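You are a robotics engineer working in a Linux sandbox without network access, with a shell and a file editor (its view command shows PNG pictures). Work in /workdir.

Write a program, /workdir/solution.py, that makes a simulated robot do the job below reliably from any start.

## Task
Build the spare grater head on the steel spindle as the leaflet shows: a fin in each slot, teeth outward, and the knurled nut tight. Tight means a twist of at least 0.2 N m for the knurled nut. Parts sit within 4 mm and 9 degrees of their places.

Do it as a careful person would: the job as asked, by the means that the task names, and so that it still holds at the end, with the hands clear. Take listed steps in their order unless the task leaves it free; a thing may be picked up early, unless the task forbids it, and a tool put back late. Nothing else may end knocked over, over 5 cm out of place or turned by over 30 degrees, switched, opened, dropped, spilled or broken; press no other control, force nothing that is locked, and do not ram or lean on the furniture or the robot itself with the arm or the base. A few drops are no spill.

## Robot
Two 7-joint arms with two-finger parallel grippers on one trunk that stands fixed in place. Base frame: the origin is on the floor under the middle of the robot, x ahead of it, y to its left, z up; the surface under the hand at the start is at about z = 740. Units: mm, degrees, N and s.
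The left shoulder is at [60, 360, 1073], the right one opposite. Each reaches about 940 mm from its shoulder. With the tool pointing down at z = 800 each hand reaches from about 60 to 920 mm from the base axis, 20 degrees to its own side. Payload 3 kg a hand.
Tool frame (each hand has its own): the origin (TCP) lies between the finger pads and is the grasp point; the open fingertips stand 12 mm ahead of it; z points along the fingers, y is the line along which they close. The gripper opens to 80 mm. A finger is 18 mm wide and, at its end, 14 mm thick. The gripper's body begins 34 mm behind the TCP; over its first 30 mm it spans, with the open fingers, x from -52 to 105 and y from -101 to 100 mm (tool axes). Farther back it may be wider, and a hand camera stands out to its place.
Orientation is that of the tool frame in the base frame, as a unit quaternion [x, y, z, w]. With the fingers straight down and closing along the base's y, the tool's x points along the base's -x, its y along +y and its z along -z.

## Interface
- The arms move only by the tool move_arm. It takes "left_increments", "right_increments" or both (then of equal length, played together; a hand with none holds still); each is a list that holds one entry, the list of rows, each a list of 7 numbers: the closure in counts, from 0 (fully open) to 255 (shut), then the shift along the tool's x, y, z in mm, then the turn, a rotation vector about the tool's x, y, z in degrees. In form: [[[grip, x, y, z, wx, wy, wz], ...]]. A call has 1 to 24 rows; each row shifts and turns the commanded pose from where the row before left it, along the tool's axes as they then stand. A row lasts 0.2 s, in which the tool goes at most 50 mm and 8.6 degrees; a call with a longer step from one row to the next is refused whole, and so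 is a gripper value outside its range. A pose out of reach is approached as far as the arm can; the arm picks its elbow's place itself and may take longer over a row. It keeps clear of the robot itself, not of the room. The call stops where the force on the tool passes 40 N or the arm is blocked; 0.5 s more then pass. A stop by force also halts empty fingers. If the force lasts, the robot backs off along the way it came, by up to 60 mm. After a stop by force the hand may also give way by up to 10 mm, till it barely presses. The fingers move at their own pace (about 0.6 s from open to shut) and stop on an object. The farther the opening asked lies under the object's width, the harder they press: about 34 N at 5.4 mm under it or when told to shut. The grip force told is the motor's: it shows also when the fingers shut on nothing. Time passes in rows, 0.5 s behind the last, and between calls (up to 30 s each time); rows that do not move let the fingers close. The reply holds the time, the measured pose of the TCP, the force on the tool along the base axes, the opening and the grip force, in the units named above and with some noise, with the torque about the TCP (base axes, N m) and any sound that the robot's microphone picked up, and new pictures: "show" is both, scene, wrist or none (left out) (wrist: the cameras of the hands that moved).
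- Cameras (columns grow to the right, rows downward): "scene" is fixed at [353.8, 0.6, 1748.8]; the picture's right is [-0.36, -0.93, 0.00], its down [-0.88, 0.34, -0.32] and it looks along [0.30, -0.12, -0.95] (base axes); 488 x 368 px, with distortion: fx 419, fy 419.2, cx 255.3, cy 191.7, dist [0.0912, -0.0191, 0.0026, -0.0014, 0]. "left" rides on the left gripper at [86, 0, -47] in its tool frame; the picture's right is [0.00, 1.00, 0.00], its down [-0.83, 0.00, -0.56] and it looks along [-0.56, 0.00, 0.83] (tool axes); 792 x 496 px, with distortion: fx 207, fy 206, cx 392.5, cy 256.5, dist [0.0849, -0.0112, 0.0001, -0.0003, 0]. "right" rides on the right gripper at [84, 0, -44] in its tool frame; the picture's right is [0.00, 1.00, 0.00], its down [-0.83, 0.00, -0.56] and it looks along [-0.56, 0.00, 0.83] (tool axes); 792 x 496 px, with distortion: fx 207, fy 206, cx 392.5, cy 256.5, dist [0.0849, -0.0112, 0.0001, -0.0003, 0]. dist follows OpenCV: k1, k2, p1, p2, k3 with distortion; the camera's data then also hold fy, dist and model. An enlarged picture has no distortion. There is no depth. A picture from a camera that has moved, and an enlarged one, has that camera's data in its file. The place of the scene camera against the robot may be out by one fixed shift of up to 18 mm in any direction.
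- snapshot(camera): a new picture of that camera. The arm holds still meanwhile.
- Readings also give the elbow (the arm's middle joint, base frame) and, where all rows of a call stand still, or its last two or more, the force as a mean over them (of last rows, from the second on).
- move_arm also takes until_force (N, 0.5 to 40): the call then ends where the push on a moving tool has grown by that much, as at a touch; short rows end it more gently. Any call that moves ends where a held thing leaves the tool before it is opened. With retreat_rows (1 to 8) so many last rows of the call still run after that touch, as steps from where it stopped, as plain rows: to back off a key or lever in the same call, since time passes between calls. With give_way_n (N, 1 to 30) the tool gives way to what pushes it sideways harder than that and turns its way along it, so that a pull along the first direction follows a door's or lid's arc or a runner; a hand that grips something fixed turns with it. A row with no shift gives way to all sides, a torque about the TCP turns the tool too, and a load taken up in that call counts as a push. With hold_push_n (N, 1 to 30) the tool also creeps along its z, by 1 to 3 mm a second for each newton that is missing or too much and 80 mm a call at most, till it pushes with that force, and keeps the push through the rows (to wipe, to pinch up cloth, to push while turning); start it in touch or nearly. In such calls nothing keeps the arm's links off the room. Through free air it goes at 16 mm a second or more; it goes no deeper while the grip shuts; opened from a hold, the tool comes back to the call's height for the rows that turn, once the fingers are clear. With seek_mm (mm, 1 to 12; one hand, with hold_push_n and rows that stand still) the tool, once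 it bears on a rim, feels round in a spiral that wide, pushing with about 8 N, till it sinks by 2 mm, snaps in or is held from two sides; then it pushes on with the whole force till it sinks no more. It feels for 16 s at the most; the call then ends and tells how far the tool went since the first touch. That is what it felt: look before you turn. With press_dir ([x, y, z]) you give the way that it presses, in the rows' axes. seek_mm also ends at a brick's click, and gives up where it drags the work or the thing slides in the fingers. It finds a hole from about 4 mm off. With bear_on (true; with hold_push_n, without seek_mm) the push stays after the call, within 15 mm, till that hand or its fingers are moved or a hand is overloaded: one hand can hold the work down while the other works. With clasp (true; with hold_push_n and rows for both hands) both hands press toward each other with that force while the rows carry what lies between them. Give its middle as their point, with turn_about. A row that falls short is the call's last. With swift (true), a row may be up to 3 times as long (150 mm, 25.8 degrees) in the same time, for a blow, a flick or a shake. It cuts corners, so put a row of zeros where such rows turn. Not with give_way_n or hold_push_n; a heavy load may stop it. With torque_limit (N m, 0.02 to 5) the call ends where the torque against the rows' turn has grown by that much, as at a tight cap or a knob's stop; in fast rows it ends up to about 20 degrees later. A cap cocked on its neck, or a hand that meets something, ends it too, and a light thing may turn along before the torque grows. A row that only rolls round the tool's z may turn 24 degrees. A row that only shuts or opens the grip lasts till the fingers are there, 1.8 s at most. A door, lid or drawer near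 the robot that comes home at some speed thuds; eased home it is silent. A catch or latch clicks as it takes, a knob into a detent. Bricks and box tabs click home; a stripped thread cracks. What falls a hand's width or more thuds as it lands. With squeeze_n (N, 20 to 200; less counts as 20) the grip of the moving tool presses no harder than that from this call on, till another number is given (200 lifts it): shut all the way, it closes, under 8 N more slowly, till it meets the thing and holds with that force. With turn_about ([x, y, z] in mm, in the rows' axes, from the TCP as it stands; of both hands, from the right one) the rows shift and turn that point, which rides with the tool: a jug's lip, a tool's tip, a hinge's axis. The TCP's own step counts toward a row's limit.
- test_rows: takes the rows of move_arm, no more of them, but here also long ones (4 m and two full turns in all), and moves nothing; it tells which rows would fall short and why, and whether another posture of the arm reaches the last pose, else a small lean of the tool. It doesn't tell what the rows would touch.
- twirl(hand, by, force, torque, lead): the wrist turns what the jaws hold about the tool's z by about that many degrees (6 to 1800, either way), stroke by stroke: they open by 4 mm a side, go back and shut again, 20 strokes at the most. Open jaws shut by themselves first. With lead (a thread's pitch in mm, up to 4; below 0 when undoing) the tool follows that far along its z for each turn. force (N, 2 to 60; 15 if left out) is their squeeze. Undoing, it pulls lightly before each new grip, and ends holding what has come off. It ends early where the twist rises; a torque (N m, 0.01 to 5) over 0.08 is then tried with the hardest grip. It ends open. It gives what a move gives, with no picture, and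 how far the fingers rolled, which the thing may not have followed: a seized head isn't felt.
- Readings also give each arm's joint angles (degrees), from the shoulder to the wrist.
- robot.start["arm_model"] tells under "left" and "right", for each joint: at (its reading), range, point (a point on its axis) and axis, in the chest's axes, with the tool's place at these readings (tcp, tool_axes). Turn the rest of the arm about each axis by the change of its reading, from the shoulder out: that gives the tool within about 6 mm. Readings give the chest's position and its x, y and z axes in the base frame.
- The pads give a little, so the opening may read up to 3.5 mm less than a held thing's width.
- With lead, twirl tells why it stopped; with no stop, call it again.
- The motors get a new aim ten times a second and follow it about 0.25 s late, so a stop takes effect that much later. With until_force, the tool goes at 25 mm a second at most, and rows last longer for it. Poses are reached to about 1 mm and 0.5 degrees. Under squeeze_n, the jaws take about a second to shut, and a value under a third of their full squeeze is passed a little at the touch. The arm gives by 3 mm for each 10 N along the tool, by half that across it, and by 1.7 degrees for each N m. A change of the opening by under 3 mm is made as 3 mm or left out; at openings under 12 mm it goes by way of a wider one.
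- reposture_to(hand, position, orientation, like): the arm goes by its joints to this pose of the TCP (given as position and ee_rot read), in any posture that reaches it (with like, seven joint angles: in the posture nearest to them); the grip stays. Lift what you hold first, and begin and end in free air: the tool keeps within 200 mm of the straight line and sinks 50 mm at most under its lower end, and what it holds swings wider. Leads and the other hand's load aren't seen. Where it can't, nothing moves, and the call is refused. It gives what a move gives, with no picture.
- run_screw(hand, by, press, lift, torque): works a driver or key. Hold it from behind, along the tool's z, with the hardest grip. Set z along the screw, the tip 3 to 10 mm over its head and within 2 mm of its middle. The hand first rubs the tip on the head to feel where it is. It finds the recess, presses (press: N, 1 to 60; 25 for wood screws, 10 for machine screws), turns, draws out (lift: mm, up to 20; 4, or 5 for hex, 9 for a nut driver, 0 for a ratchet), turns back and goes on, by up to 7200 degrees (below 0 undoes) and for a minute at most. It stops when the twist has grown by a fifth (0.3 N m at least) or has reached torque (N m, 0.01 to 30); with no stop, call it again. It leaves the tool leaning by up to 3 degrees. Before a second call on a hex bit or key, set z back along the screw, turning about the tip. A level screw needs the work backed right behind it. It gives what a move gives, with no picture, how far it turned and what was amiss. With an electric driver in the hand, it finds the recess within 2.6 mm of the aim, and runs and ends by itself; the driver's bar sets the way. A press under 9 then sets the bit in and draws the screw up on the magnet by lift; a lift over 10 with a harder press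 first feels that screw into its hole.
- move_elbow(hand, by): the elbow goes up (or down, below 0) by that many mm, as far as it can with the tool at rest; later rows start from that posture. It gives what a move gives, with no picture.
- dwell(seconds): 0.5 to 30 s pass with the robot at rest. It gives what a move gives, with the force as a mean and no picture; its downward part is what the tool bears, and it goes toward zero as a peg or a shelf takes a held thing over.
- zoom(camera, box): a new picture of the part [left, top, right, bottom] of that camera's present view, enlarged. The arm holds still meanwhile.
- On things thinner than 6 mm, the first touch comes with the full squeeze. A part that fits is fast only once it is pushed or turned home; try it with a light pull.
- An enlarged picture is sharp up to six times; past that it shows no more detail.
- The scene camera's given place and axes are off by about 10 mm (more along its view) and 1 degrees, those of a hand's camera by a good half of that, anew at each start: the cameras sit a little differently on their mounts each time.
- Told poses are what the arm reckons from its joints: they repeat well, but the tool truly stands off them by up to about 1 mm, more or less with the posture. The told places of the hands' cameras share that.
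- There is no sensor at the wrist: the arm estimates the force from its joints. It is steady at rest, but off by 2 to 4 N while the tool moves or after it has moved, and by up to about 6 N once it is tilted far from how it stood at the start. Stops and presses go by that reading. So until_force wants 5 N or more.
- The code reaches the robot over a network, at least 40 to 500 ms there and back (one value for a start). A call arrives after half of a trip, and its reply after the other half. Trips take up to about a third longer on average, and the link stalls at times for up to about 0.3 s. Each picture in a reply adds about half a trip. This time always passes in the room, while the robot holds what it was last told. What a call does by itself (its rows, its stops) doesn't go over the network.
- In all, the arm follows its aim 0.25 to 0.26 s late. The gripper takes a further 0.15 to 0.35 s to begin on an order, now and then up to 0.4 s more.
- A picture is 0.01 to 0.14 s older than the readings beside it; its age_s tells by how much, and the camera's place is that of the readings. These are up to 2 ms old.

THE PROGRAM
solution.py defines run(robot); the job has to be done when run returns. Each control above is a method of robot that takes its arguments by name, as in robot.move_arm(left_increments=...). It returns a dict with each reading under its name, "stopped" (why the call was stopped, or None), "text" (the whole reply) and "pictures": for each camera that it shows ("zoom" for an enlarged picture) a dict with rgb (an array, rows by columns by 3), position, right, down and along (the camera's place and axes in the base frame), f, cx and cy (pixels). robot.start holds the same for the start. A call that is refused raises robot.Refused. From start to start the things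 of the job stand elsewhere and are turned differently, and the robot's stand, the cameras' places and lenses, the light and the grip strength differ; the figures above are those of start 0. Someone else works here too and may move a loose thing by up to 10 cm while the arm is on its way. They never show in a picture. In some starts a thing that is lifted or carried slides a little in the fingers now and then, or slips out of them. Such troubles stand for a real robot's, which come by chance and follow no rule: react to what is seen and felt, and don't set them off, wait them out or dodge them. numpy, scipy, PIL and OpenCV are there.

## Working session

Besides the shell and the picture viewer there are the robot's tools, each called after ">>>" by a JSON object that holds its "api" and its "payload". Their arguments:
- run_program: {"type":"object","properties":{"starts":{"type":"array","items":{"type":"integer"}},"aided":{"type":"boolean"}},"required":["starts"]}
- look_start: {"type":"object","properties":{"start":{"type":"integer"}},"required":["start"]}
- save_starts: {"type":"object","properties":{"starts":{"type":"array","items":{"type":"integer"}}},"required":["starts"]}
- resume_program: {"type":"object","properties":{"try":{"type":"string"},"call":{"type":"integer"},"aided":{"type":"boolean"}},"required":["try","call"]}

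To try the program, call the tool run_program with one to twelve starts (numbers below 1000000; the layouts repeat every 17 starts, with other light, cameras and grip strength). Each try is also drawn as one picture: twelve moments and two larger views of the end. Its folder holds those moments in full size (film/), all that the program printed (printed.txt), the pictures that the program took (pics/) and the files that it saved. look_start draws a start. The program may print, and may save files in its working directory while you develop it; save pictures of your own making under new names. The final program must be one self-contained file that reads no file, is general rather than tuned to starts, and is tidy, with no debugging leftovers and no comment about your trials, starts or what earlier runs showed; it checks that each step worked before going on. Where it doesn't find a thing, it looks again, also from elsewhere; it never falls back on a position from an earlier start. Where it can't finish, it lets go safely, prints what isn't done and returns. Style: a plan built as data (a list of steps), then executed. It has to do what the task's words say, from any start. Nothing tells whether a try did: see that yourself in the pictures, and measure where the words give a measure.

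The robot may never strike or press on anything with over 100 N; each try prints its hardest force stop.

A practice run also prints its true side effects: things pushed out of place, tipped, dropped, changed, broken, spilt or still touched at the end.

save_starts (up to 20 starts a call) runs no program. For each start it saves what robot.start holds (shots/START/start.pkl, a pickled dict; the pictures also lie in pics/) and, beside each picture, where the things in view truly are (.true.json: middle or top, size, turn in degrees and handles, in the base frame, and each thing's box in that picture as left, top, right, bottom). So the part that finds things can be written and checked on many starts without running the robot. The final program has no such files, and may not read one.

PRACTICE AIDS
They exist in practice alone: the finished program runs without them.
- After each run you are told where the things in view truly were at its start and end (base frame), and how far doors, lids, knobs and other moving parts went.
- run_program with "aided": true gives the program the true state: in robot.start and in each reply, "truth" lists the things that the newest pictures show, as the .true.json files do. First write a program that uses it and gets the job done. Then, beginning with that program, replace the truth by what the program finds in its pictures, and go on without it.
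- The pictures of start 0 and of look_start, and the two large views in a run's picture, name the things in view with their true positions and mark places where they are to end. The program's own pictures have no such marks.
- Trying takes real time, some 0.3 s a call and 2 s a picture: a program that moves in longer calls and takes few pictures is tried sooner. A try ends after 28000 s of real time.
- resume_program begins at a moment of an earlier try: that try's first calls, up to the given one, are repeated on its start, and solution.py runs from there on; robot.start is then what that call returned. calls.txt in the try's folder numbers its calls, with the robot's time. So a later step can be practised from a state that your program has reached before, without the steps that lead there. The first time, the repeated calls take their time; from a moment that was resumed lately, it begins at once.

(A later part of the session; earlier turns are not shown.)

```bash
cd /workdir; cat dev/src/b_hand.py; cat dev/src/d_fit.py
```

```text
# ---------------------------------------------------------------- cameras and arms

def camera_frame(picture):
    return frame_of(np.stack([picture[k] for k in ('right', 'down', 'along')], 1), picture['position'])


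class Lens:
    def __init__(self, picture):
        self.size = np.array(picture['rgb'].shape[1::-1])
        self.focal = np.array([picture['f'], picture.get('fy', picture['f'])])
        self.centre = np.array([picture['cx'], picture['cy']])
        self.distortion = np.array(picture.get('dist', np.zeros(5)), float)

    def pixels(self, points):
        """Where points of the camera frame show; points behind the camera land far outside."""
        xy = points[..., :2] / np.maximum(points[..., 2:], 1e-3)
        if self.distortion.any():
            k1, k2, p1, p2, _ = self.distortion
            x, y = xy[..., 0], xy[..., 1]
            r2 = np.minimum(x * x + y * y, 5.0)
            scale = 1 + k1 * r2 + k2 * r2 * r2 + 2 * (p1 * y + p2 * x)
            xy = np.stack([x * scale + p2 * r2, y * scale + p1 * r2], -1)
        return xy * self.focal + self.centre

    def rays(self, pixels):
        xy = (pixels - self.centre) / self.focal
        for _ in range(12):
            rays = np.concatenate([xy, np.ones_like(xy[..., :1])], -1)
            xy = xy + 0.8 * (pixels - self.pixels(rays)) / self.focal
        return rays

    def inside(self, pixels, border=0):
        return ((pixels >= border) & (pixels <= self.size - 1 - border)).all(-1)


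class View:
    """A picture of a hand camera, with the place of the tool when it was taken."""

    def __init__(self, hand, picture):
        self.hand = hand
        self.rgb = picture['rgb']
        self.lens = Lens(picture)
        self.tool = camera_frame(picture) @ inverse(hand.told_mount)
        self.opening = hand.opening
        self.shade = cv2.GaussianBlur(np.sqrt(self.rgb.astype(np.float32) * 255), (0, 0), 1.1)

    @cached_property
    def edge_tensor(self):
        """At half size: the edges' doubled angles as vectors, of length one where they are strong."""
        small = cv2.GaussianBlur(self.shade, (0, 0), 1.3)[::2, ::2]
        gy, gx = np.gradient(small, axis=(0, 1))
        tensor = np.stack([(gx * gx - gy * gy).sum(2), 2 * (gx * gy).sum(2)], 2)
        return tensor / ((gx * gx + gy * gy).sum(2, keepdims=True) + 30)

    @property
    def camera(self):
        return self.tool @ self.hand.mount

    def pixels(self, points):
        return self.lens.pixels(carry(inverse(self.camera), points))


def finger_points(opening, closed):
    """Points of the tool frame that the fingers sweep as they shut."""
    one = np.vstack([lattice((-7, closed / 2, 12), (7, opening / 2 + 14, 12), 4),
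                     lattice((-9, closed / 2, -6), (9, opening / 2 + 14, 10), 4),
                     lattice((-10, closed / 2, -34), (10, opening / 2 + 26, -14))])
    return np.vstack([one, one * [1, -1, 1]])


FINGERTIP, FLANGE = 12.0, (0, 0, -207)
BALL = np.array([p for p in lattice([-1] * 3, [1] * 3, 0.2) if p @ p < 1.01 and p[2] < 0.01])
BODY = np.vstack([lattice((-24, -102, -100), (24, 102, -34)), lattice((-52, -21, -85), (-24, 21, -45)),
                  lattice((-30, 0, -155), (30, 96, -100)), lattice((-16, -102, -118), (16, 0, -100)),
                  *(50 * BALL[BALL[:, 2] > -0.01] - [0, 0, z] for z in range(105, 260, 20))])


class Hand:
    ROW_SHIFT, ROW_TURN, MOST_ROWS = 45.0, 8.0, 24

    def __init__(self, robot, side):
        self.robot, self.side = robot, side
        self.reading = robot.start
        picture = robot.start['pictures'].get(side) or robot.snapshot(camera=side)['pictures'][side]
        self.lens = Lens(picture)
        self.told_mount = inverse(self.tool) @ camera_frame(picture)
        self.mount = self.told_mount
        self.shoulder = np.add(robot.start['chest position'], robot.start['arm_model'][side]['point'][0])
        self.outward = np.sign(self.shoulder[1])
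        self.roll_range = np.sort(-self.outward * np.array(robot.start['arm_model'][side]['range'][6]))
        self.grip = 0
        self.hold = None
        self.losses = []            # where things slipped out
        self.posture = None         # the joints' angles while it waits
        self.pad_views = []
        self.table_tint = None
        self.resync()

    @property
    def tool(self):
        return frame_of(Rotation.from_quat(self.reading[self.side + '_ee_rot']).as_matrix(),
                        self.reading[self.side + '_position'])

    @property
    def opening(self):
        return self.reading[self.side + '_opening']

    @property
    def joints(self):
        return self.reading[self.side + '_joint angles']

    @property
    def elbow(self):
        return np.array(self.reading[self.side + '_elbow'])

    def wrist(self, pose):
        """The middle of the wrist and the angle of its last joint, for an elbow that is up."""
        tool = tool_frame(pose)
        flange = carry(tool, FLANGE)
        x, y, _ = (self.shoulder + [0, 0, 200] - flange) @ tool[:3, :3]
        upright = bearing(pose[:3] - self.shoulder) - pose[3]
        return flange + 88 * tool[:3, :2] @ (x, y) / np.hypot(x, y), upright + wrap(bearing((x, -y)) - upright)

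    def bend(self, pose):
        """By how much the tool points down from the forearm.  Near nothing, the wrist may turn over."""
        arm = self.wrist(pose)[0] - self.shoulder
        out, stretch = heading(bearing(arm)), np.linalg.norm(arm)
        slope = np.arccos(min(1, (stretch ** 2 + 393 ** 2 - 327 ** 2) / (2 * 393 * stretch))) - np.arcsin(arm[2] / stretch)
        along = tool_frame(pose)[:3, 2]
        return np.degrees(np.arctan2(-along[2], along @ out) - slope) - 12

    def strain(self, pose):
        """How near a pose is to the arm's limits; it is out of reach above one."""
        wrist, roll = self.wrist(pose)
        low, high = self.roll_range
        stretch = np.linalg.norm(wrist - self.shoulder)
        return max(stretch / 717, 260 / stretch, 1 - self.bend(pose) / 150, abs(2 * roll - low - high) / (high - low - 12))

    def yaws(self, point, step, first=0.0):
        """Of the yaws so many degrees apart, those that the last joint may allow at a point."""
        low, high = bearing(point - self.shoulder) - np.flip(self.roll_range)
        return np.arange(low + (first - low) % step, high, step)

    def outline(self, pose, extra=(0, 0, 0)):
        """Points of the room that the hand and the arm take up, with further ones of the tool frame."""
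        eye = self.mount[:3, 3]
        camera = np.vstack([eye + lattice((-16, -16, -20), (20, 16, 14)), np.linspace((28, 0, -103), eye, 10)])
        wrist = self.wrist(pose)[0]
        forearm = [70 * BALL + wrist + share * (self.shoulder + [0, 0, 100] - wrist) for share in (0, 0.15, 0.3)]
        elbow = (self.shoulder[0], wrist[1] + 105 * self.outward, self.shoulder[2] + 320)
        return np.vstack([carry(tool_frame(pose), np.vstack([BODY * [1, self.outward, 1], camera, extra])), *forearm, elbow])

    def can_follow(self, poses):
        turns = np.linalg.norm(np.diff([self.pose, *poses], axis=0)[:, 3:], axis=1)
        step = max(30, turns.sum() / (self.MOST_ROWS - len(poses)))
        frames = [tool_frame(p) for a, b, turn in zip([self.pose, *poses], poses, turns)
                  for p in np.linspace(a, b, 2 + int(turn / step))[1:]]
        verdict = self.robot.test_rows(**{self.side + '_increments': [self.rows(frames)]})['text']
        self.verdict = verdict  #DEV
        return 'every row is in reach' in verdict

    @property
    def measured_pose(self):
        """Its yaw counts the full turns that the last joint has made."""
        tool = self.tool
        yaw = yaw_of(tool)
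        pose = np.r_[tool[:3, 3], yaw, np.degrees(np.arctan2(-tool[:3, 2] @ heading(yaw), -tool[2, 2]))]
        return pose + [0, 0, 0, 360 * round((self.wrist(pose)[1] + self.outward * self.joints[6]) / 360), 0]

    def resync(self):
        """Takes the measured pose as the commanded one, as the robot does after a stop."""
        self.aim, self.pose = self.tool, self.measured_pose

    def rows(self, frames):
        steps = [inverse(a) @ b for a, b in zip([self.aim] + frames, frames)]
        return [[self.grip, *map(float, T[:3, 3]),
                 *map(float, Rotation.from_matrix(T[:3, :3]).as_rotvec(degrees=True))] for T in steps]

    def send(self, rows, **options):
        """Plays rows.  Tells what cut them short, if anything did."""
        self.reading = self.robot.move_arm(**{self.side + '_increments': [rows]}, **options)
        if 'left the tool' in (self.reading['stopped'] or '') or self.hold and self.opening < 0.4:
            log('SLIP', getattr(self.hold.thing, 'name', 'fin') if self.hold else None, self.tool[:3, 3], self.reading['clock'])  #DEV
            self.lose()
            raise Trouble(f'what the {self.side} hand held has slipped out')
        return self.reading['stopped'] or next((key for key in self.reading if 'out of reach' in key), None)

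    def lose(self):
        self.hold = None
        self.losses.append(self.tool[:3, 3])
        self.resync()

    def move(self, goal, shift=ROW_SHIFT, **options):
        """Goes straight to a pose.  Tells what cut the way short, if anything did."""
        span = goal - self.pose
        count = max(np.linalg.norm(span[:3]) / shift, np.linalg.norm(span[3:]) / self.ROW_TURN, 1)
        poses = np.linspace(self.pose, goal, int(np.ceil(count)) + 1)[1:]
        for first in range(0, len(poses), self.MOST_ROWS):
            batch = poses[first:first + self.MOST_ROWS]
            hindrance = self.send(self.rows([tool_frame(pose) for pose in batch]), **options)
            if hindrance:
                return hindrance
            self.aim, self.pose = tool_frame(batch[-1]), batch[-1]
        return None

    def go(self, goal, shift=ROW_SHIFT):
        hindrance = self.move(goal, shift)
        if hindrance:
            self.resync()
            raise Trouble(f'the {self.side} arm was held up ({hindrance})')

    def settle(self, pose, point=(0, 0, 0), swing=1.5, within=0.25):
        """Brings a point of the tool to where this pose has it.

        The joints stick on very short moves, so each correction comes in anew from above and aside.
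        """
        aim = pose
        for _ in range(4):
            self.go(aim + [0, swing, 3, 0, 0], shift=12)
            self.go(aim, shift=1.5)
            miss = carry(tool_frame(pose), point) - carry(self.tool, point)
            log('   settle', miss)  #DEV
            if np.hypot(*miss[:2]) < within:
                break
            aim = aim + [*miss, 0, 0]

    def sink(self, by, shift=2.0):
        """Goes down by so much, or till it touches something.  Tells whether it went all the way."""
        hindrance = self.move(raised(self.pose, -by), shift, until_force=6)
        if hindrance:
            self.pose = raised(self.pose, self.tool[2, 3] - self.pose[2])
            self.aim = tool_frame(self.pose)
        return not hindrance

    def rise(self, by, shift=ROW_SHIFT):
        self.go(raised(self.pose, by), shift)

    def press(self, shift=(0, 0, 0), rows=6, **options):
        """Presses the fingertips down on what they touch, while the tool goes by a level shift."""
        frames = [frame(share * np.array(shift)) @ self.aim for share in np.linspace(0, 1, rows + 1)[1:]]
        self.send(self.rows(frames), hold_push_n=8, press_dir=[float(v) for v in -self.aim[2, :3]], **options)
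        self.resync()

    def reposture(self, pose):
        """Goes to a pose by the joints, into the posture that the arm has while it waits."""
        tool = tool_frame(pose)
        self.reading = self.robot.reposture_to(hand=self.side, position=tool[:3, 3].tolist(), like=self.posture,
                                               orientation=Rotation.from_matrix(tool[:3, :3]).as_quat().tolist())
        self.resync()

    def raise_elbow(self):
        """Lifts the elbow if it has drifted to one side."""
        aside = heading(bearing(carry(self.tool, FLANGE) - self.shoulder) + 90)
        if abs(aside @ (self.elbow - self.shoulder)) > 45:
            before = aside @ (self.elbow - self.shoulder)  #DEV
            self.reading = self.robot.move_elbow(hand=self.side, by=200)
            log('elbow', before, aside @ (self.elbow - self.shoulder))  #DEV

    def ask(self, opening):
        self.grip = int(round(255 * (1 - opening / 80)))

    def jaws(self, opening, squeeze=200):
        self.ask(opening)
        self.send([[self.grip, 0, 0, 0, 0, 0, 0]], squeeze_n=squeeze)

    def release(self, opening):
        self.jaws(opening)
        self.hold = None

    def snapshot(self):
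        return View(self, self.robot.snapshot(camera=self.side)['pictures'][self.side])

    def zoom(self, points):
        """An enlarged picture that holds these points of the room."""
        pixels = self.lens.pixels(carry(inverse(self.tool @ self.mount), points))
        low, high = pixels.min(0), pixels.max(0)
        size = self.lens.size * np.clip(((high - low + 6) / self.lens.size).max(), 1 / 6, 0.9)
        corner = np.clip((low + high - size) / 2, 0, self.lens.size - 1 - size)
        box = [int(v) for v in (*corner, *(corner + size))]
        return View(self, self.robot.zoom(camera=self.side, box=box)['pictures']['zoom'])


# ---------------------------------------------------------------- fitting shapes to pictures

class Sight:
    """The edges of a shape as one picture should show them, and the edges found near them."""

    def __init__(self, view, shape, seen_as):
        self.view = view
        edges = shape.edges(inverse(seen_as)[:3, 3])
        points = carry(seen_as, edges[:, :3])
        pixels = view.lens.pixels(points)
        along = view.lens.pixels(carry(seen_as, edges[:, :3] + 0.1 * edges[:, 3:])) - pixels
        shown = view.lens.inside(pixels, 4)
        if not getattr(shape, 'on_fingers', False):
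            shown &= ~behind_fingers(view, points)
        self.points, self.pixels = edges[shown, :3], pixels[shown]
        self.along = along[shown] / np.linalg.norm(along[shown], axis=1, keepdims=True)
        self.across = self.along[:, ::-1] * [1, -1]
        if len(self.points) < 12:
            raise Trouble('a thing is out of view')

    def hunt(self, reach):
        """The shift of the whole outline, up to so many pixels, that lies best on edges; and how well."""
        tensor = self.view.edge_tensor
        steps = np.arange(-(reach // 2), reach // 2 + 1, dtype=int)
        every = slice(None, None, len(self.points) // 200 + 1)
        u, v = np.rint(self.pixels[every] / 2).astype(int).T
        nx, ny = self.across[every].T
        rows = np.clip(v + steps[:, None, None], 0, tensor.shape[0] - 1)
        columns = np.clip(u + steps[None, :, None], 0, tensor.shape[1] - 1)
        weights = np.stack([nx * nx - ny * ny, 2 * nx * ny], 1).astype(np.float32)
        score = np.einsum('abnk,nk->ab', tensor[rows, columns], weights) / len(u)
        row, column = np.unravel_index(score.argmax(), score.shape)
        return 2.0 * np.array([steps[column], steps[row]]), score.max()

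    def match(self, reach, shift=0.0):
        """Finds the sharpest edge across each point, rather a near one than a far one."""
        offsets = np.arange(-reach - 2, reach + 2.1, 0.5)
        grid = (self.pixels + shift)[:, None] + offsets[:, None] * self.across[:, None]
        strips = [(grid + t * self.along[:, None]).astype(np.float32) for t in (-2, 0, 2)]
        profile = np.mean([cv2.remap(self.view.shade, g, None, cv2.INTER_LINEAR, borderMode=cv2.BORDER_REPLICATE)
                           for g in strips], 0)
        slope = np.linalg.norm(profile[:, 4:] - profile[:, :-4], axis=2)
        peak = (slope[:, 1:-1] >= slope[:, :-2]) & (slope[:, 1:-1] >= slope[:, 2:])
        best = (slope[:, 1:-1] * peak * np.exp(-0.5 * (offsets[3:-3] / reach) ** 2)).argmax(1)
        each = np.arange(len(best))
        before, at, after = (slope[each, best + k] for k in range(3))
        fine = np.clip(0.25 * (before - after) / np.minimum(before - 2 * at + after, -1e-6), -0.5, 0.5)
        self.found = self.pixels + shift + (offsets[best + 3] + fine)[:, None] * self.across
        self.weight = peak[each, best] * np.clip((at - 2) / 8, 0, 1)

    def misses(self, seen_as):
        return ((self.view.lens.pixels(carry(seen_as, self.points)) - self.found) * self.across).sum(1)


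def behind_fingers(view, points):
    """Which points of the camera frame the fingers or the gripper's body hide."""
    eye, points = view.hand.mount[:3, 3], carry(view.hand.mount, points)
    hidden = np.zeros(len(points), bool)
    for x in (20, 10, 5, 0, -5, -10):
        share = (eye[0] - x) / np.maximum(eye[0] - points[:, 0], 1e-6)
        _, y, z = (eye + share[:, None] * (points - eye)).T
        out = abs(y) - view.opening / 2
        finger = (x < 15) & (z < 12.6) & (out > -0.4) & (out < 15.5 + np.clip(-6 - z, 0, 13))
        hidden |= (share < 1) & (finger | (z < -33) & (abs(y) < 106))
    return hidden


def fit(scene, start, spread, hunt=0, reaches=(8, 5, 3)):
    """Adjusts numbers till the shapes of a scene lie on the edges of their pictures.

    scene(numbers) lists (view, shape, the shape's frame in the camera frame); spread tells how far
    each number may be from its start.  Gives the numbers and the least share of edges found.
    """
    start, spread = np.array(start, float), np.array(spread, float)
    numbers, strayed = start, np.zeros(len(start))
    for stage, reach in enumerate(reaches):
        sights = [Sight(*entry) for entry in scene(numbers)]
        for sight in sights:
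            sight.match(reach, sight.hunt(hunt)[0] if hunt and not stage else 0.0)

        def residuals(scaled):
            misses = np.concatenate([s.weight * s.misses(entry[2]) for s, entry in zip(sights, scene(start + scaled * spread))])
            soft = reach / 4 if stage else 10.0
            return np.r_[np.sign(misses) * soft * np.sqrt(np.log1p((misses / soft) ** 2)) / 2, scaled]

        strayed = least_squares(residuals, strayed, max_nfev=25, xtol=1e-4).x
        numbers = start + spread * strayed
    shares = [np.mean((abs(s.misses(entry[2])) < 1.5) & (s.weight > 0.25)) for s, entry in zip(sights, scene(numbers))]
    return numbers, min(shares)


def measure(views, shape, guess, spread, hunt=30):
    """Where a shape is, and the share of its edges that show there.

    The spread is that of a nudge of the guess.  The arm is a little off its told place in each
    picture; the last picture counts as the true one.
    """
    def scene(numbers):
        place, slack = guess @ nudge(numbers), [*numbers[6:].reshape(-1, 3), np.zeros(3)]
        return [(view, shape, inverse(view.camera) @ frame(astray) @ place) for view, astray in zip(views, slack)]

    spread = spread + [0.2] * 3 * (len(views) - 1)
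    numbers, share = fit(scene, np.zeros(len(spread)), spread, hunt)
    return guess @ nudge(numbers), share


def best_of(views, shape, guesses, count=10):
    """Where a shape is, if it lies near one of many guesses; and the share of its edges that show there."""
    def promise(guess):
        return sum(Sight(view, shape, inverse(view.camera) @ guess).hunt(60)[1] for view in views)

    fits = [measure(views, shape, guess, [12] * 3 + [8] * 3, 60) for guess in sorted(guesses, key=promise)[-count:]]
    return max(fits, key=lambda found: found[1])
```

```bash
cd /workdir; grep -n "stray\|drag\|TROUBLE\|SLIP" runs/051_start80/log.txt | cut -c1-220; echo; grep -n -i "force\|stop" runs/051_start80/calls.txt | grep -v until_force | cut -c1-250 | head -20; echo; grep -n "hold_push" runs/051_start80/calls.txt runs/052_start93/calls.txt | cut -c1-260; head -3 runs/052_start93/calls.txt | cut -c1-250; grep -l "dragged" runs/0[45]*/log.txt | xargs grep -B3 "dragged" | grep "stray\|drag" | cut -c1-230
```

```text
175:SLIP fin [575.7 -94.2 951. ] 522.50
176:TROUBLE put a fin in the slot at 45 degrees: what the right hand held has slipped out.
207:SLIP fin [504.5 -71.4 952.6] 598.80
208:TROUBLE put a fin in the slot at 45 degrees: what the right hand held has slipped out.
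285:stray [462.   -72.   739.93] [461.37 -70.52 753.31] -178.44 tilt 88.18 0.84
288:stray [ 608.   -178.    739.93] [ 607.56 -176.92  741.97] -59.24 tilt 2.65 0.95
291:drag [-60.   103.92  -0.  ] [461.7 -69.3 778.3] [461.37 -70.52 767.21]
292:  dragged [402.8  34.1 751.9] None
295:stray [453.87 -57.53 739.93] [461.42 -60.65 748.33] 175.77 tilt 24.56 0.78
298:drag [-80.   0.  -0.] [454.9 -63.2 762.3] [454.17 -63.34 747.79]
299:  dragged [377.5 -62.7 753.6] None
302:stray [381.42 -60.65 739.93] [398.64 -62.52 741.7 ] -179.28 tilt 1.03 0.82
320:SLIP fin [ 546.4 -157.3  960.6] 1017.00
321:TROUBLE put a fin in the slot at 225 degrees: what the right hand held has slipped out.
352:stray [ 554.   -146.    739.93] [ 556.76 -148.48  741.98] 97.12 tilt 1.40 0.85
356:stray [ 606.   -178.    739.93] [ 607.2  -176.92  741.95] -59.19 tilt 2.32 0.97
361:drag [  -0. -120.   -0.] [ 555.9 -148.7  755.5] [ 556.49 -147.96  744.95]
362:  dragged [ 556.8 -267.9  755.5] None
365:stray [ 556.76 -268.48  739.93] [ 558.86 -262.25  740.95] 96.68 tilt 2.48 0.90
429:TROUBLE put a fin in the slot at 225 degrees: the fin does not go into its slot.
433:SLIP fin [492.1  -4.8 839.2] 1402.60
434:TROUBLE put a fin in the slot at 225 degrees: what the left hand held has slipped out.
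466:stray [456.   -26.   739.93] [452.8  -23.7  740.52] -167.61 tilt 3.10 0.90
470:stray [ 608.   -178.    739.93] [ 607.17 -176.97  741.38] -59.29 tilt 1.48 0.97
532:stray [ 606.   -178.    739.93] [ 607.4  -176.98  741.31] -59.29 tilt 1.49 0.96
538:drag [ -0. -80.  -0.] [ 605.7 -176.   755.4] [ 606.63 -176.09  744.22]
539:  dragged [ 608.1 -254.1  755.1] None
542:stray [ 607.4  -256.98  739.93] [ 610.19 -255.65  742.31] -60.09 tilt 2.97 0.93
608:TROUBLE put a fin in the slot at 315 degrees: the fin does not go into its slot.
665:TROUBLE put a fin in the slot at 315 degrees: the fin does not go into its slot.
719:TROUBLE put a fin in the slot at 315 degrees: the fin does not go into its slot.
722:SLIP fin [470.8  -0.5 999.8] 2302.00
723:TROUBLE put a fin in the slot at 315 degrees: what the left hand held has slipped out.
754:stray [466.   -38.   739.93] [467.31 -36.72 741.79] -103.05 tilt 1.65 0.93
766:stray [420.    90.   739.93] [420.43  89.16 741.27] -89.46 tilt 3.17 0.86
781:SLIP fin [496.9 -13.9 879.6] 2528.30
782:TROUBLE put a fin in the slot at 315 degrees: what the right hand held has slipped out.
814:stray [460.   -20.   739.93] [465.56 -21.59 754.09] 165.86 tilt 89.79 0.84
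818:drag [ -60.   -103.92   -0.  ] [465.4 -22.6 778.7] [465.56 -21.59 768.7 ]
820:  dragged [440.5 -64.9 752.2] stopped in row 12 (left hand): the force on the tool passed its limit at 40 N (the readings are from after the stop); the commanded pose is now the measured one
823:stray [458.06 -34.58 739.93] [463.04 -29.34 748.02] 161.70 tilt 22.38 0.75
826:drag [-103.92  -60.     -0.  ] [456.9 -25.  762.5] [456.93 -24.59 747.81]
827:  dragged [355.4 -85.7 753.3] None
830:stray [359.11 -89.34 739.93] [384.08 -77.29 741.41] 161.41 tilt 0.84 0.80
841:SLIP fin [468.5  -0.7 999.8] 2771.50
842:TROUBLE put a fin in the slot at 315 degrees: what the left hand held has slipped out.
873:stray [ 460.   -104.    739.93] [ 454.76 -107.06  742.59] 70.36 tilt 4.94 0.92
876:drag [-40.   0.  -0.] [ 456.3 -103.7  753.7] [ 454.54 -104.61  745.23]
877:  dragged [ 417.3 -103.5  753.5] None
880:stray [ 414.76 -107.06  739.93] [ 417.01 -107.95  740.89] 70.59 tilt 2.83 0.87


1 1.1 s move_arm
2 3.6 s move_arm
3 5.2 s move_arm
runs/041_start40/log.txt-drag [ -60.   -103.92   -0.  ] [ 717.5 -129.   756.1] [ 716.32 -125.75  745.98]
runs/041_start40/log.txt:  dragged [ 658.3 -232.6  755.7] None
runs/041_start40/log.txt-drag [-120.    0.   -0.] [513.2 -12.  763.8] [513.15 -11.19 751.92]
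runs/041_start40/log.txt:  dragged [395.4 -11.8 753.5] None
runs/041_start40/log.txt-drag [-103.92  -60.     -0.  ] [512.  -26.8 753.7] [511.54 -26.6  744.12]
runs/041_start40/log.txt:  dragged [410.1 -86.5 753.7] None
runs/041_start40/log.txt-drag [ -0. -40.  -0.] [317.7 226.9 778.6] [317.73 226.14 766.58]
runs/041_start40/log.txt:  dragged [318.  185.9 754.4] None
runs/041_start40/log.txt-drag [ 34.64 -20.    -0.  ] [315.4 213.2 753.7] [315.25 212.62 744.31]
runs/041_start40/log.txt:  dragged [347.9 195.2 753.7] None
runs/041_start40/log.txt-drag [40.  0. -0.] [349.3 194.4 753.9] [348.32 195.9  744.15]
runs/041_start40/log.txt:  dragged [388.9 194.9 753.8] None
runs/045_start59/log.txt-drag [-40.   0.  -0.] [ 788.9 -173.1  776.1] [ 788.13 -172.75  758.36]
runs/045_start59/log.txt:  dragged [ 750.2 -172.9  776.6] None
runs/050_start62/log.txt-drag [  -0. -120.   -0.] [ 647.4 -118.3  757. ] [ 653.58 -102.02  751.23]
runs/050_start62/log.txt:  dragged [ 648.  -235.9  754.6] None
runs/051_start80/log.txt-drag [-60.   103.92  -0.  ] [461.7 -69.3 778.3] [461.37 -70.52 767.21]
runs/051_start80/log.txt:  dragged [402.8  34.1 751.9] None
runs/051_start80/log.txt-drag [-80.   0.  -0.] [454.9 -63.2 762.3] [454.17 -63.34 747.79]
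runs/051_start80/log.txt:  dragged [377.5 -62.7 753.6] None
runs/051_start80/log.txt-drag [  -0. -120.   -0.] [ 555.9 -148.7  755.5] [ 556.49 -147.96  744.95]
runs/051_start80/log.txt:  dragged [ 556.8 -267.9  755.5] None
runs/051_start80/log.txt-drag [ -0. -80.  -0.] [ 605.7 -176.   755.4] [ 606.63 -176.09  744.22]
runs/051_start80/log.txt:  dragged [ 608.1 -254.1  755.1] None
runs/051_start80/log.txt-drag [ -60.   -103.92   -0.  ] [465.4 -22.6 778.7] [465.56 -21.59 768.7 ]
runs/051_start80/log.txt:  dragged [440.5 -64.9 752.2] stopped in row 12 (left hand): the force on the tool passed its limit at 40 N (the readings are from after the stop); the commanded pose is now the measured one
runs/051_start80/log.txt-drag [-103.92  -60.     -0.  ] [456.9 -25.  762.5] [456.93 -24.59 747.81]
runs/051_start80/log.txt:  dragged [355.4 -85.7 753.3] None
runs/051_start80/log.txt-drag [-40.   0.  -0.] [ 456.3 -103.7  753.7] [ 454.54 -104.61  745.23]
runs/051_start80/log.txt:  dragged [ 417.3 -103.5  753.5] None
```

```bash
cd /workdir; cat dev/x_head.py dev/x_drag.py dev/ed.py dev/build.sh; grep -h "down \|base \|side " runs/051_start80/log.txt | cut -c1-170 | head -80
```

```text
class Resumed:
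    def __init__(s, r, st):
        s.r = r; base = pickle.load(open(f'/workdir/shots/{st}/start.pkl', 'rb'))
        s.start = {**base, **{k: v for k, v in r.start.items() if k != 'pictures'}, 'pictures': {}}
    def __getattr__(s, k): return getattr(s.r, k)
def resumed_job(robot, st, run):
    job = Job(Resumed(robot, st))
    for r in pickle.load(open(f'/workdir/runs/{run}/rec.pkl', 'rb')):
        job.hands[r['side'] == 'left'].mount = r['mount']
    return job
def true_fins(robot, cam):
    return [t for t in robot.snapshot(camera=cam)['truth'] if t['name'] == 'toothed fin']
def nearest_fin(robot, hand, p):
    t = min(true_fins(robot, hand.side), key=lambda t: np.linalg.norm(np.subtract(t['centre'], p)))
    return t['centre'], t['yaw'], t['tilt'], t['foot_top_z']
def restored_job(robot, run, filled, fins, hub_yaw=0, last_survey=False):
    st = int(run.split('start')[-1]); job = resumed_job(robot, st % 17, run); b = job.bench
    sv = []
    for r in pickle.load(open(f'/workdir/runs/{run}/rec.pkl', 'rb')):
        if r['tag'] == 'survey':
            h = job.hands[r['side'] == 'left']; C = r['tool'] @ r['told_mount']
            v = View(h, dict(rgb=cv2.imdecode(r['png'], 1), position=C[:3, 3], right=C[:3, 0], down=C[:3, 1], along=C[:3, 2], f=r['f'][0], fy=r['f'][1], cx=r['c'][0], cy=r['c'][1], dist=r['dist']))
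            v.tool, v.opening = r['tool'], r['opening']; sv.append(v)
    for r in pickle.load(open(f'/workdir/runs/{run}/rec.pkl', 'rb')): job.hands[r['side'] == 'left'].told_mount = r['told_mount']
    l = [x for x in open(f'/workdir/runs/{run}/log.txt') if x.startswith('stand')][-1]; n = [float(x) for x in l[l.index('[') + 1:l.index(']')].split()]
    b.places['stand'] = frame(n[6:9], n[9]); b.table = n[8]; b.read(sv[:4]); b.surveys = 1
    b.mounted = [PLATE, HUB]; b.filled = list(SLOT_ANGLES[:filled]); b.fins = list(fins)
    for p in b.mounted: b.places.pop(p, None)
    b.hub = frame(b.on_spindle(73.5)[:3, 3], hub_yaw)
    return job

def _run(robot):
    job = restored_job(robot, '045_start62', 7, [], -0.1)
    job.bench.lifted = set(range(8)); job.hands[0].losses.append(np.array([605.3, -94.8, 950.9]))
    print(job.carry_out(Step('fin', Job.insert_fin, Job.is_filled, (315,))))
def sub(p,a,b,n=1):
    s=open('/workdir/dev/src/'+p).read(); assert s.count(a)==n,(p,a,s.count(a)); open('/workdir/dev/src/'+p,'w').write(s.replace(a,b))
def between(p,a,z,b):
    s=open('/workdir/dev/src/'+p).read(); assert s.count(a)==1,(p,a,s.count(a)); i=s.index(a); j=s.index(z,i) if z else len(s)
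    open('/workdir/dev/src/'+p,'w').write(s[:i]+b+s[j:])
#!/bin/bash
cd /workdir
if [ "$1" = final ]; then cat dev/src/*.py | grep -v '#DEV$' > solution.py; else cat dev/src/*.py dev/rec.py > solution.py; fi
python3 -m py_compile solution.py && wc -l solution.py
down [ 0.  0. -0.] [ 0.58 -0.89] 87.36 True [-2.4, 1.7, 0.4]
down [ 0.7  0.  -0. ] [ 0.28 -0.29] 76.56 False [-1.8, 2.4, 0.0]
down [ 0.  0. -0.] [-0.06 -1.17] 78.55 False [0.8, 0.3, -0.2]
base [633.42 -95.12 813.1 ] -0.24 0.65
down [0.4 0. ] [1.08 0.13 0.54] False [-0.1, -0.7, 2.6]
base [635.92 -95.55 813.45] -0.14 0.67
down [0.4 0. ] [ 0.4  -0.7   9.92] True [-1.1, 3.4, 0.3]
down [-0.9  0. ] [-1.   -1.1   9.62] True [0.7, 2.0, -0.6]
down [1.7 0. ] [ 1.74  0.26 -0.35] False [-1.8, 2.6, 1.2]
base [634.59 -94.74 812.85] -0.62 0.63
down [0.4 0. ] [ 0.75 -0.23  0.31] False [-0.1, -1.1, 1.9]
base [634.19 -94.56 813.12] -0.34 0.52
down [0.4 0. ] [0.51 0.09 0.64] False [-0.6, -1.7, 1.8]
base [634.15 -94.69 813.24] -0.67 0.30
down [0.4 0. ] [ 0.58  0.17 -0.95] False [1.3, -1.4, 0.1]
base [634.33 -95.32 813.02] -0.62 0.35
down [0.4 0. ] [ 0.82 -0.5   0.02] False [-0.8, 0.6, 3.7]
base [511.1  -99.27 740.7 ] -179.46 0.98
down [0.4 0. ] [ 0.55  0.58 11.55] True [-0.5, 2.3, -0.5]
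down [-0.9  0. ] [-1.26 -0.   11.55] True [-0.8, 1.2, 0.4]
down [1.7 0. ] [ 1.35  0.67 11.35] True [0.5, 1.7, -0.4]
down [ 0.4 -0.8] [ 0.04 -0.12 11.45] True [-1.7, 0.8, -1.2]
down [0.4 0.8] [ 0.15  1.08 11.45] True [-0.7, 1.9, 0.4]
down [3 0] [ 2.74  0.36 11.25] True [-2.9, 2.5, -0.5]
down [-2.2  0. ] [-2.66  0.02 11.45] True [-1.9, 0.6, -0.8]
down [ 1.7 -0.8] [ 2.23 -0.94 11.35] True [-1.6, 1.8, 0.8]
down [1.7 0.8] [ 1.45  1.27 11.25] True [-1.2, 1.8, -0.5]
down [-0.9 -0.8] [-1.37 -0.9  11.35] True [-2.5, 0.4, -0.5]
down [-0.9  0.8] [-1.95  1.01 11.25] True [-1.6, 1.0, 0.0]
base [509.83 -98.02 740.63] -179.45 0.93
down [0.4 0. ] [ 0.11 -0.54  8.82] True [0.7, -0.5, 1.1]
down [-0.9  0. ] [-2.09 -0.21 -0.68] False [1.2, -1.4, 1.1]
base [633.65 -95.86 813.74] -0.68 0.27
down [0.4 0. ] [ 0.37 -0.53  0.33] False [-0.9, -0.1, 2.5]
base [511.04 -99.85 740.98] -179.43 0.95
down [0.4 0. ] [-0.32  0.67  9.51] True [0.5, 0.4, -1.0]
down [-0.9  0. ] [-0.73 -0.23  9.71] True [-1.0, 3.4, 0.2]
down [1.7 0. ] [1.48 0.25 9.51] True [-2.0, 2.1, -1.0]
down [ 0.4 -0.8] [-0.13 -0.34  9.51] True [-0.6, 2.3, -1.9]
down [0.4 0.8] [-0.01  1.06  9.61] True [-1.3, 1.5, -0.9]
down [3 0] [3.18 0.14 9.61] True [-1.9, 2.2, -0.9]
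down [-2.2  0. ] [-2.32  0.69  9.31] True [-1.5, 1.9, -0.3]
down [ 1.7 -0.8] [ 1.18 -0.05  9.21] True [-0.9, 2.8, -0.9]
down [1.7 0.8] [1.29 1.05 9.31] True [-1.8, 0.9, -0.2]
down [-0.9 -0.8] [-0.92 -0.13  9.51] True [-1.3, 1.7, 0.5]
down [-0.9  0.8] [-0.21  1.37  9.41] True [-2.7, 2.4, -0.6]
side [20.38 -0.33 45.95  0.87  0.1 ] [-1.95  0.36  4.77  4.57  0.01] 0.75
base [511.09 -99.9  741.02] -179.52 0.98
down [0.4 0. ] [0.08 0.47 8.91] True [-0.3, 0.8, -0.7]
down [-0.9  0. ] [-1.21  0.58  8.71] True [-2.7, 2.7, -0.9]
down [1.7 0. ] [2.28 0.15 8.71] True [-0.7, 2.1, 0.3]
down [ 0.4 -0.8] [ 0.58 -0.33  8.71] True [-3.1, 2.0, 0.4]
down [0.4 0.8] [-0.01  1.07  8.81] True [-1.7, 2.1, 0.4]
down [3 0] [2.69 0.85 8.91] True [-0.4, 2.7, -0.5]
down [-2.2  0. ] [-2.42  0.49  8.81] True [-1.2, 2.6, 0.0]
down [ 1.7 -0.8] [ 1.37 -0.84  8.81] True [-1.4, 2.6, -0.4]
down [1.7 0.8] [1.39 1.06 8.51] True [-0.4, 1.5, -1.4]
down [-0.9 -0.8] [-1.02 -0.42  8.71] True [-2.4, 0.7, -1.2]
down [-0.9  0.8] [-1.11  1.48  8.61] True [-0.8, -0.1, -0.3]
side [18.43  0.03 50.71  5.44  0.11] [-1.69  0.02  3.32  2.63  0.02] 0.71
base [511.23 -99.98 740.98] -179.54 0.99
down [0.4 0. ] [0.14 0.4  8.41] True [-2.4, 2.0, 0.7]
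down [-0.9  0. ] [-1.16  0.61  8.21] True [-2.5, 1.6, -1.5]
down [1.7 0. ] [1.34 0.79 8.41] True [-2.1, 2.6, -1.5]
down [ 0.4 -0.8] [ 0.33 -1.2   8.11] True [-1.8, 0.1, -0.3]
down [0.4 0.8] [0.05 1.7  8.01] True [-2.9, -0.3, -0.1]
down [3 0] [2.74 0.48 8.11] True [-2.3, 0.5, -0.6]
down [-2.2  0. ] [-2.36 -0.28  8.11] True [-2.3, 1.9, -1.7]
down [ 1.7 -0.8] [ 2.04 -0.11  8.11] True [-1.5, 2.7, -1.5]
down [1.7 0.8] [1.34 0.59 7.91] True [-1.6, 1.1, -0.7]
down [-0.9 -0.8] [-1.07 -0.59  8.01] True [-2.9, 1.8, -0.4]
down [-0.9  0.8] [-1.26  1.72  8.11] True [-1.7, 3.2, -1.3]
base [511.15 -98.73 740.72] -179.49 0.91
down [0.4 0. ] [ 0.44  0.24 10.37] True [-1.3, 1.6, 0.4]
down [-0.9  0. ] [-0.56  0.05 10.27] True [-1.8, 1.3, 0.1]
down [1.7 0. ] [ 1.84 -0.47 10.27] True [-1.8, 1.4, -1.1]
down [ 0.4 -0.8] [ 0.03 -0.86 10.27] True [-2.1, 2.6, 1.1]
down [0.4 0.8] [0.45 0.63 0.17] True [-3.1, 2.1, 1.1]
base [634.04 -95.25 813.34] -0.26 0.32
down [0.4 0. ] [ 0.83 -0.34 -0.56] False [0.1, -3.8, 3.5]
```

```bash
cd /workdir; grep -n -i -A32 "^class Fin" dev/src/c_shapes.py | cut -c1-160; grep -n "FIN_BULK =\|FIN_FACE =\|FIN_MIDDLE" dev/src/c_shapes.py; grep -n "drag(" dev/src/*.py; sed -n 283,303p runs/051_start80/log.txt | cut -c1-160; awk '$2>640 && $2<790' runs/051_start80/calls.txt | cut -c1-70 | tr '\n' ';'
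```

```text
114:class Fin:
115-    """The edges of a fin down to that height.  Its origin is the foot of its spine, and its teeth point along x."""
116-
117-    def __init__(self, lowest):
118-        rim = np.vstack([FIN_OUTLINE, (0, 0), FIN_OUTLINE[0]])
119-        sides = [path(np.insert(rim, 1, y, axis=1)) for y in (-0.75, 0.75)]
120-        ends = [line((u, -0.4, v), (u, 0.4, v), 0.08) for u, v in FIN_OUTLINE[[0, -1]]]
121-        edges = np.vstack(sides + ends)
122-        self.marks = edges[edges[:, 2] >= lowest]
123-
124-    def edges(self, eye):
125-        sight, y, along = eye - self.marks[:, :3], self.marks[:, 1], self.marks[:, 3:]
126-        rim_shows = sight[:, 0] * along[:, 2] - sight[:, 2] * along[:, 0] >= 0
127-        return self.marks[rim_shows | (y * eye[1] > 3)]
128-
129-
130-class Holder:
131-    """The fin holder, with a fin standing in one slot or with open slots."""
132-
133-    def __init__(self, standing=None, open_slots=()):
134-        self.standing = standing
135-        self.marks = [moved(HOLDER_SLOTS[fin] @ frame((6.5, 0, 0)), rectangle(7.2, 1.1, 10, 0.5)) for fin in open_slots]
136-
137-    def edges(self, eye):
138-        near = 25 * np.sign(eye[0])
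139-        edges = [rectangle(24.8, 154.8, 14, 2), line((near, -155, 0.3), (near, 155, 0.3), 2), *self.marks]
140-        if self.standing is not None:
141-            slot = HOLDER_SLOTS[self.standing]
142-            edges.append(moved(slot, Fin(11).edges(carry(inverse(slot), eye))))
143-        return np.vstack(edges)
144-
145-
146-def spindle_shape(lowest):
107:FIN_MIDDLE = np.array([12.9, 0, 28])
108:FIN_BULK = lattice((0, -1, 0), (25.8, 1, 56))
109:FIN_FACE = [(6, 0, 3), (10, 0, 14), (3, 0, 28), (22, 0, 28), (10, 0, 42), (3, 0, 52)]
dev/src/h_look.py:179:    def drag(self, tops, bulk, merit=lambda shift: 0, without=()):
dev/src/i_parts.py:124:        shift = self.drag(np.vstack([low_side(bulk), others]) + [0, 0, part.shape.height / 2 + 3], bulk, without=[part])
dev/src/j_fins.py:197:        shift = self.drag([np.r_[middle[:2], bulk[:, 2].max()]] if stands else tops, bulk, merit)
chose a view of the table right [425.51 -55.24 827.45 100.    12.  ] clear 16 strain 0.78
at right [494.44 -43.09 827.45 100.    12.  ] [38.9, 24.0, -0.9, 124.7, -16.6, 38.0, -48.5] 799.80
stray [462.   -72.   739.93] [461.37 -70.52 753.31] -178.44 tilt 88.18 0.84
chose a view of the table right [ 573.76 -211.03  843.96  180.      0.  ] clear 10 strain 0.80
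at right [ 573.76 -141.03  843.96  180.      0.  ] [8.9, 23.3, 13.8, 125.4, -10.7, 32.2, -149.3] 825.40
stray [ 608.   -178.    739.93] [ 607.56 -176.92  741.97] -59.24 tilt 2.65 0.95
chose draw a part out right [401.37  33.4  757.93 165.     0.  ] clear 16 strain 0.88
at right [461.37 -70.52 789.21 165.     0.  ] [21.8, 24.0, 12.0, 136.7, -13.7, 20.4, -119.8] 853.60
drag [-60.   103.92  -0.  ] [461.7 -69.3 778.3] [461.37 -70.52 767.21]
  dragged [402.8  34.1 751.9] None
chose a view of the table right [410.4  -76.86 843.96 160.     0.  ] clear 16 strain 0.84
at right [434.34 -11.08 843.96 160.     0.  ] [26.5, 17.9, 15.7, 135.2, -10.1, 27.6, -109.8] 867.80
stray [453.87 -57.53 739.93] [461.42 -60.65 748.33] 175.77 tilt 24.56 0.78
chose draw a part out left [ 374.17  -63.34  757.93 -195.      0.  ] clear 16 strain 0.87
at left [ 454.17  -63.34  769.79 -195.      0.  ] [27.2, 37.0, 18.4, 118.1, -23.6, 28.5, -131.6] 915.80
drag [-80.   0.  -0.] [454.9 -63.2 762.3] [454.17 -63.34 747.79]
  dragged [377.5 -62.7 753.6] None
chose a view of the table left [ 342.18  -77.13  839.11 -200.      0.  ] clear 16 strain 0.83
at left [ 366.12  -11.35  839.11 -200.      0.  ] [19.6, 16.6, 28.6, 140.8, -18.2, 25.6, -136.3] 930.20
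stray [381.42 -60.65 739.93] [398.64 -62.52 741.7 ] -179.28 tilt 1.03 0.82
chose the dropped fin left [ 405.64  -62.43  757.73 -179.28    0.  ] clear 16 strain 0.86
478 642.3 s move_arm;479 643.9 s move_arm;480 644.1 s zoom;481 644.6 s test_rows;482 644.9 s test_rows;483 646.4 s move_arm;484 647.3 s move_arm;485 649.6 s move_arm;486 651.9 s move_arm;487 652.8 s move_arm;488 653.7 s move_arm;489 653.9 s zoom;490 655.1 s move_arm;491 655.2 s zoom;492 656.0 s test_rows;493 656.2 s test_rows;494 657.0 s move_arm;495 658.0 s move_arm;496 659.1 s move_arm;497 659.2 s zoom;498 660.5 s move_arm;499 660.6 s zoom;500 661.9 s move_arm;501 663.2 s move_arm;502 664.1 s move_arm;503 665.4 s move_arm;504 666.3 s move_arm;505 667.6 s move_arm;506 668.5 s move_arm;507 669.8 s move_arm;508 671.7 s move_arm;509 672.8 s move_arm;510 674.1 s move_arm;511 675.6 s move_arm;512 677.7 s move_arm;513 680.0 s move_arm;514 682.3 s move_arm;515 684.4 s move_arm;516 685.3 s move_arm;517 686.3 s move_elbow;518 687.2 s move_arm;519 687.4 s zoom;520 688.4 s move_arm;521 688.6 s zoom;522 689.8 s move_arm;523 691.1 s move_arm;524 692.0 s move_arm;525 693.3 s move_arm;526 694.2 s move_arm;527 695.5 s move_arm;528 698.6 s move_arm;529 699.9 s move_arm;530 701.2 s move_arm;531 701.5 s test_rows;532 702.4 s move_arm;533 703.8 s move_elbow;534 705.3 s move_arm;535 705.5 s zoom;536 706.0 s test_rows;537 706.3 s test_rows;538 707.4 s move_arm;539 708.3 s move_arm;540 710.8 s move_arm;541 713.3 s move_arm;542 715.8 s move_arm;543 716.7 s move_arm;544 716.9 s zoom;545 718.1 s move_arm;546 718.2 s zoom;547 719.5 s move_arm;548 720.8 s move_arm;549 721.7 s move_arm;550 723.0 s move_arm;551 724.1 s move_arm;552 725.4 s move_arm;553 726.3 s move_arm;554 727.6 s move_arm;555 729.5 s move_arm;556 730.8 s move_arm;557 732.1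 s move_arm;558 733.6 s move_arm;559 735.5 s move_arm;560 736.9 s move_elbow;561 737.8 s move_arm;562 738.7 s move_arm;563 738.9 s zoom;564 739.9 s move_arm;565 740.1 s zoom;566 741.4 s move_arm;567 742.6 s move_arm;568 743.5 s move_arm;569 744.9 s move_arm;570 745.8 s move_arm;571 747.0 s move_arm;572 748.0 s move_arm;573 749.2 s move_arm;574 752.4 s move_arm;575 753.6 s move_arm;576 755.0 s move_arm;577 755.2 s test_rows;578 756.2 s move_arm;579 757.6 s move_arm;580 757.8 s zoom;581 758.9 s move_arm;582 760.1 s move_arm;583 762.0 s move_arm;584 764.1 s move_arm;585 764.3 s snapshot;586 766.8 s move_arm;587 769.0 s move_arm;588 770.5 s move_arm;589 770.7 s snapshot;590 772.5 s move_arm;591 774.1 s move_arm;592 776.4 s move_arm;593 778.9 s move_arm;594 780.1 s move_arm;595 781.5 s move_arm;596 781.7 s snapshot;597 784.1 s move_arm;598 785.0 s move_arm;599 787.3 s move_arm;600 788.6 s move_arm;601 788.8 s snapshot;
```

```bash
cd /workdir; sed -n 44,174p dev/src/f_bench.py
```

```text
            'stand': (box(40, 40), ('pine',), range(-45, 45, 5), 12),
            'rest': (box(75, 40), ('walnut', 'gold', 'red'), range(-90, 90, 4), 8),
            'drain disc': (disc(46), ('white',), (0,), 31)}


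class Bench:
    """What is known of the table: where things are, and how far the head is built."""

    def __init__(self, wall):
        self.table = 740.0
        self.wall = wall            # one is taken to stand at the table's right end; till that is seen, right by the arm
        self.places = {}            # the frames of the fixtures and of the parts that lie about
        self.mounted = []
        self.fins = list(range(len(HOLDER_SLOTS)))
        self.lifted = set()         # the holder's slots whose fin may have been lost
        self.balks = Counter()      # the failed grasps at each of them
        self.strays = []            # the frames of fins that were dropped
        self.filled = []
        self.hub = None             # its frame once it is on the spindle
        self.tops = self.clutter = self.first_oddity = None
        self.surveys = 0

    def read(self, views):
        """Finds the things in wide pictures."""
        self.tops = tops = [TopView(view, self.table) for view in views]
        self.wall, self.strays = right_end(tops), []
        self.places = {name: self.places[name] for name in ('stand',) if name in self.places}
        for name, (outline, colours, yaws, _) in FIXTURES.items():
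            if name not in self.places:
                self.adopt(name, likely_places(tops, outline, colours, yaws), 0)
        if 'stand' not in self.places:
            raise Trouble('the spindle is not to be seen')
        for part in PARTS:
            if part not in self.mounted:
                self.adopt(part, likely_places(tops, disc(part.shape.radius), part.colours), part.lies_at)
        self.map_clutter()
        if self.first_oddity is None:
            self.first_oddity = cv2.dilate(oddity(tops, self.blocks()), kernel(8))

    def map_clutter(self):
        self.clutter = clutter_heights(self.tops, self.blocks(), self.places['stand'])

    def news(self, near):
        """Points where something unknown has turned up; first the plain ones that are near one of these."""
        odd = oddity(self.tops, self.blocks()) - self.first_oddity
        peaks = table_top(self.tops) & (odd > 0.04) & (odd >= cv2.dilate(odd, kernel(24)))
        distance = np.min([np.linalg.norm(GRID[peaks] - point[:2], axis=1) for point in near], 0)
        order = np.argsort((1 + (distance / 80) ** 2) / np.minimum(odd[peaks], 0.3))
        log('  news', np.c_[GRID[peaks], odd[peaks]][order[:6]].round(2).tolist())  #DEV
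        return [np.r_[xy, self.table] for xy in GRID[peaks][order]]

    def haunts(self, part, losses):
        """Points where a part may be: where it seems to be, where something has turned up, and where its colour shows."""
        seems = [self.places[part][:3, 3]] if part in self.places else []
        coloured = [place[:3, 3] for place in likely_places(self.tops, disc(part.shape.radius), part.colours)]
        points = seems + self.news(losses or [self.on_spindle()[:3, 3]])[:3] + coloured[:3]
        return [point for i, point in enumerate(points) if all(np.linalg.norm((point - other)[:2]) > 15 for other in points[:i])]

    def adopt(self, thing, candidates, height):
        """Takes the best place for a thing that no other has taken."""
        taken = np.zeros(CELLS, np.uint8)
        for foot, _ in self.blocks(without=['rest'] * (height > 0)):
            paint(taken, foot, 1)
        for place in candidates:
            if not cv2.dilate(taken, kernel(6))[cells_of(place[:, 3])]:
                self.places[thing] = frame((0, 0, self.table + height)) @ place
                return

    def place_of(self, thing):
        if thing not in self.places:
            raise Trouble(f'the {getattr(thing, "name", thing)} is not to be seen')
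        return self.places[thing]

    def on_spindle(self, height=0.0):
        return self.places['stand'] @ frame((0, 0, height))

    def is_on_spindle(self, part):
        return part in self.places and np.linalg.norm((self.places[part] - self.on_spindle())[:2, 3]) < 6

    def hides(self, point, eye):
        """Whether the spindle, with what is on it, stands between an eye and a point beside it."""
        x, y, z = carry(inverse(self.on_spindle()), np.linspace(point, eye, 30)).T
        aside, radius = np.hypot(x, y), np.where(z > PLATE.seat, 42 if self.mounted else 22, 22)
        return aside[0] > 22 and ((aside < radius) & (z < TIP)).any()

    def fingers_fit(self, part, yaw):
        """The washer lies on a bar along its rest; the fingers have to straddle that."""
        return part is not WASHER or abs(wrap(yaw - yaw_of(self.place_of('rest')), 180)) < 28

    def blocks(self, without=()):
        """The known things as (footprint, top)."""
        shapes = {name: [(outline, top)] for name, (outline, _, _, top) in FIXTURES.items()}
        shapes['stand'] += [(box(16, 68), 7), (disc(14), 68)]
        if 'spindle' not in without:
            shapes['stand'] += [(disc(5), TIP), *((disc(p.shape.radius), p.seat + p.shape.height + 4) for p in self.mounted)]
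            shapes['stand'] += [(disc(radius), top) for radius, top in ((37, 116), (31, 126), (24, 133)) if self.filled]
        if 'fins' not in without:
            shapes['holder'] += [(carry(HOLDER_SLOTS[fin], box(14, 2, 13)), 60) for fin in self.fins]
        if 'props' not in without:
            shapes['rest'] += [(disc(18) + PEDESTAL * [1, 1, 0], 18), (box(20, 4, -40), 18)]
        known = {thing: place for thing, place in self.places.items() if thing not in without}
        loose = [carry(known[part], part.bulk) for part in PARTS if part in known]
        loose += [carry(place, FIN_BULK) for place in self.strays]
        return [(carry(known[name], outline), known[name][2, 3] + top) for name in FIXTURES if name in known
                for outline, top in shapes[name]] + [(bulk, bulk[:, 2].max() + 4) for bulk in loose]

    def heights(self, without=()):
        return Heights(self.clutter, self.blocks(without))

    def foreseen(self, part):
        """The bench as it will be when this part's turn has come."""
        later = copy(self)
        later.mounted = PARTS[:PARTS.index(part)]
        later.places = {thing: place for thing, place in self.places.items() if thing not in later.mounted}
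        if HUB in later.mounted:
            later.fins, later.filled = [], SLOT_ANGLES
        return later

    def room(self, without=()):
        """For each cell, how far the bare table reaches round it."""
        bare = self.heights(without).widened[..., 0] < self.table + 3
        return CELL * cv2.distanceTransform(bare.astype(np.uint8), cv2.DIST_L2, 5)

    def free_spots(self):
        """Places on the near part of the table, those with the most room round them first."""
        room = self.room()
        near = max(420, self.places['stand'][0, 3] - 320)
        spots = lattice((near, -330, self.table), (near + 240, 90, self.table), 30)
        return sorted(spots, key=lambda spot: -room[cells_of(spot)])[:8]
```

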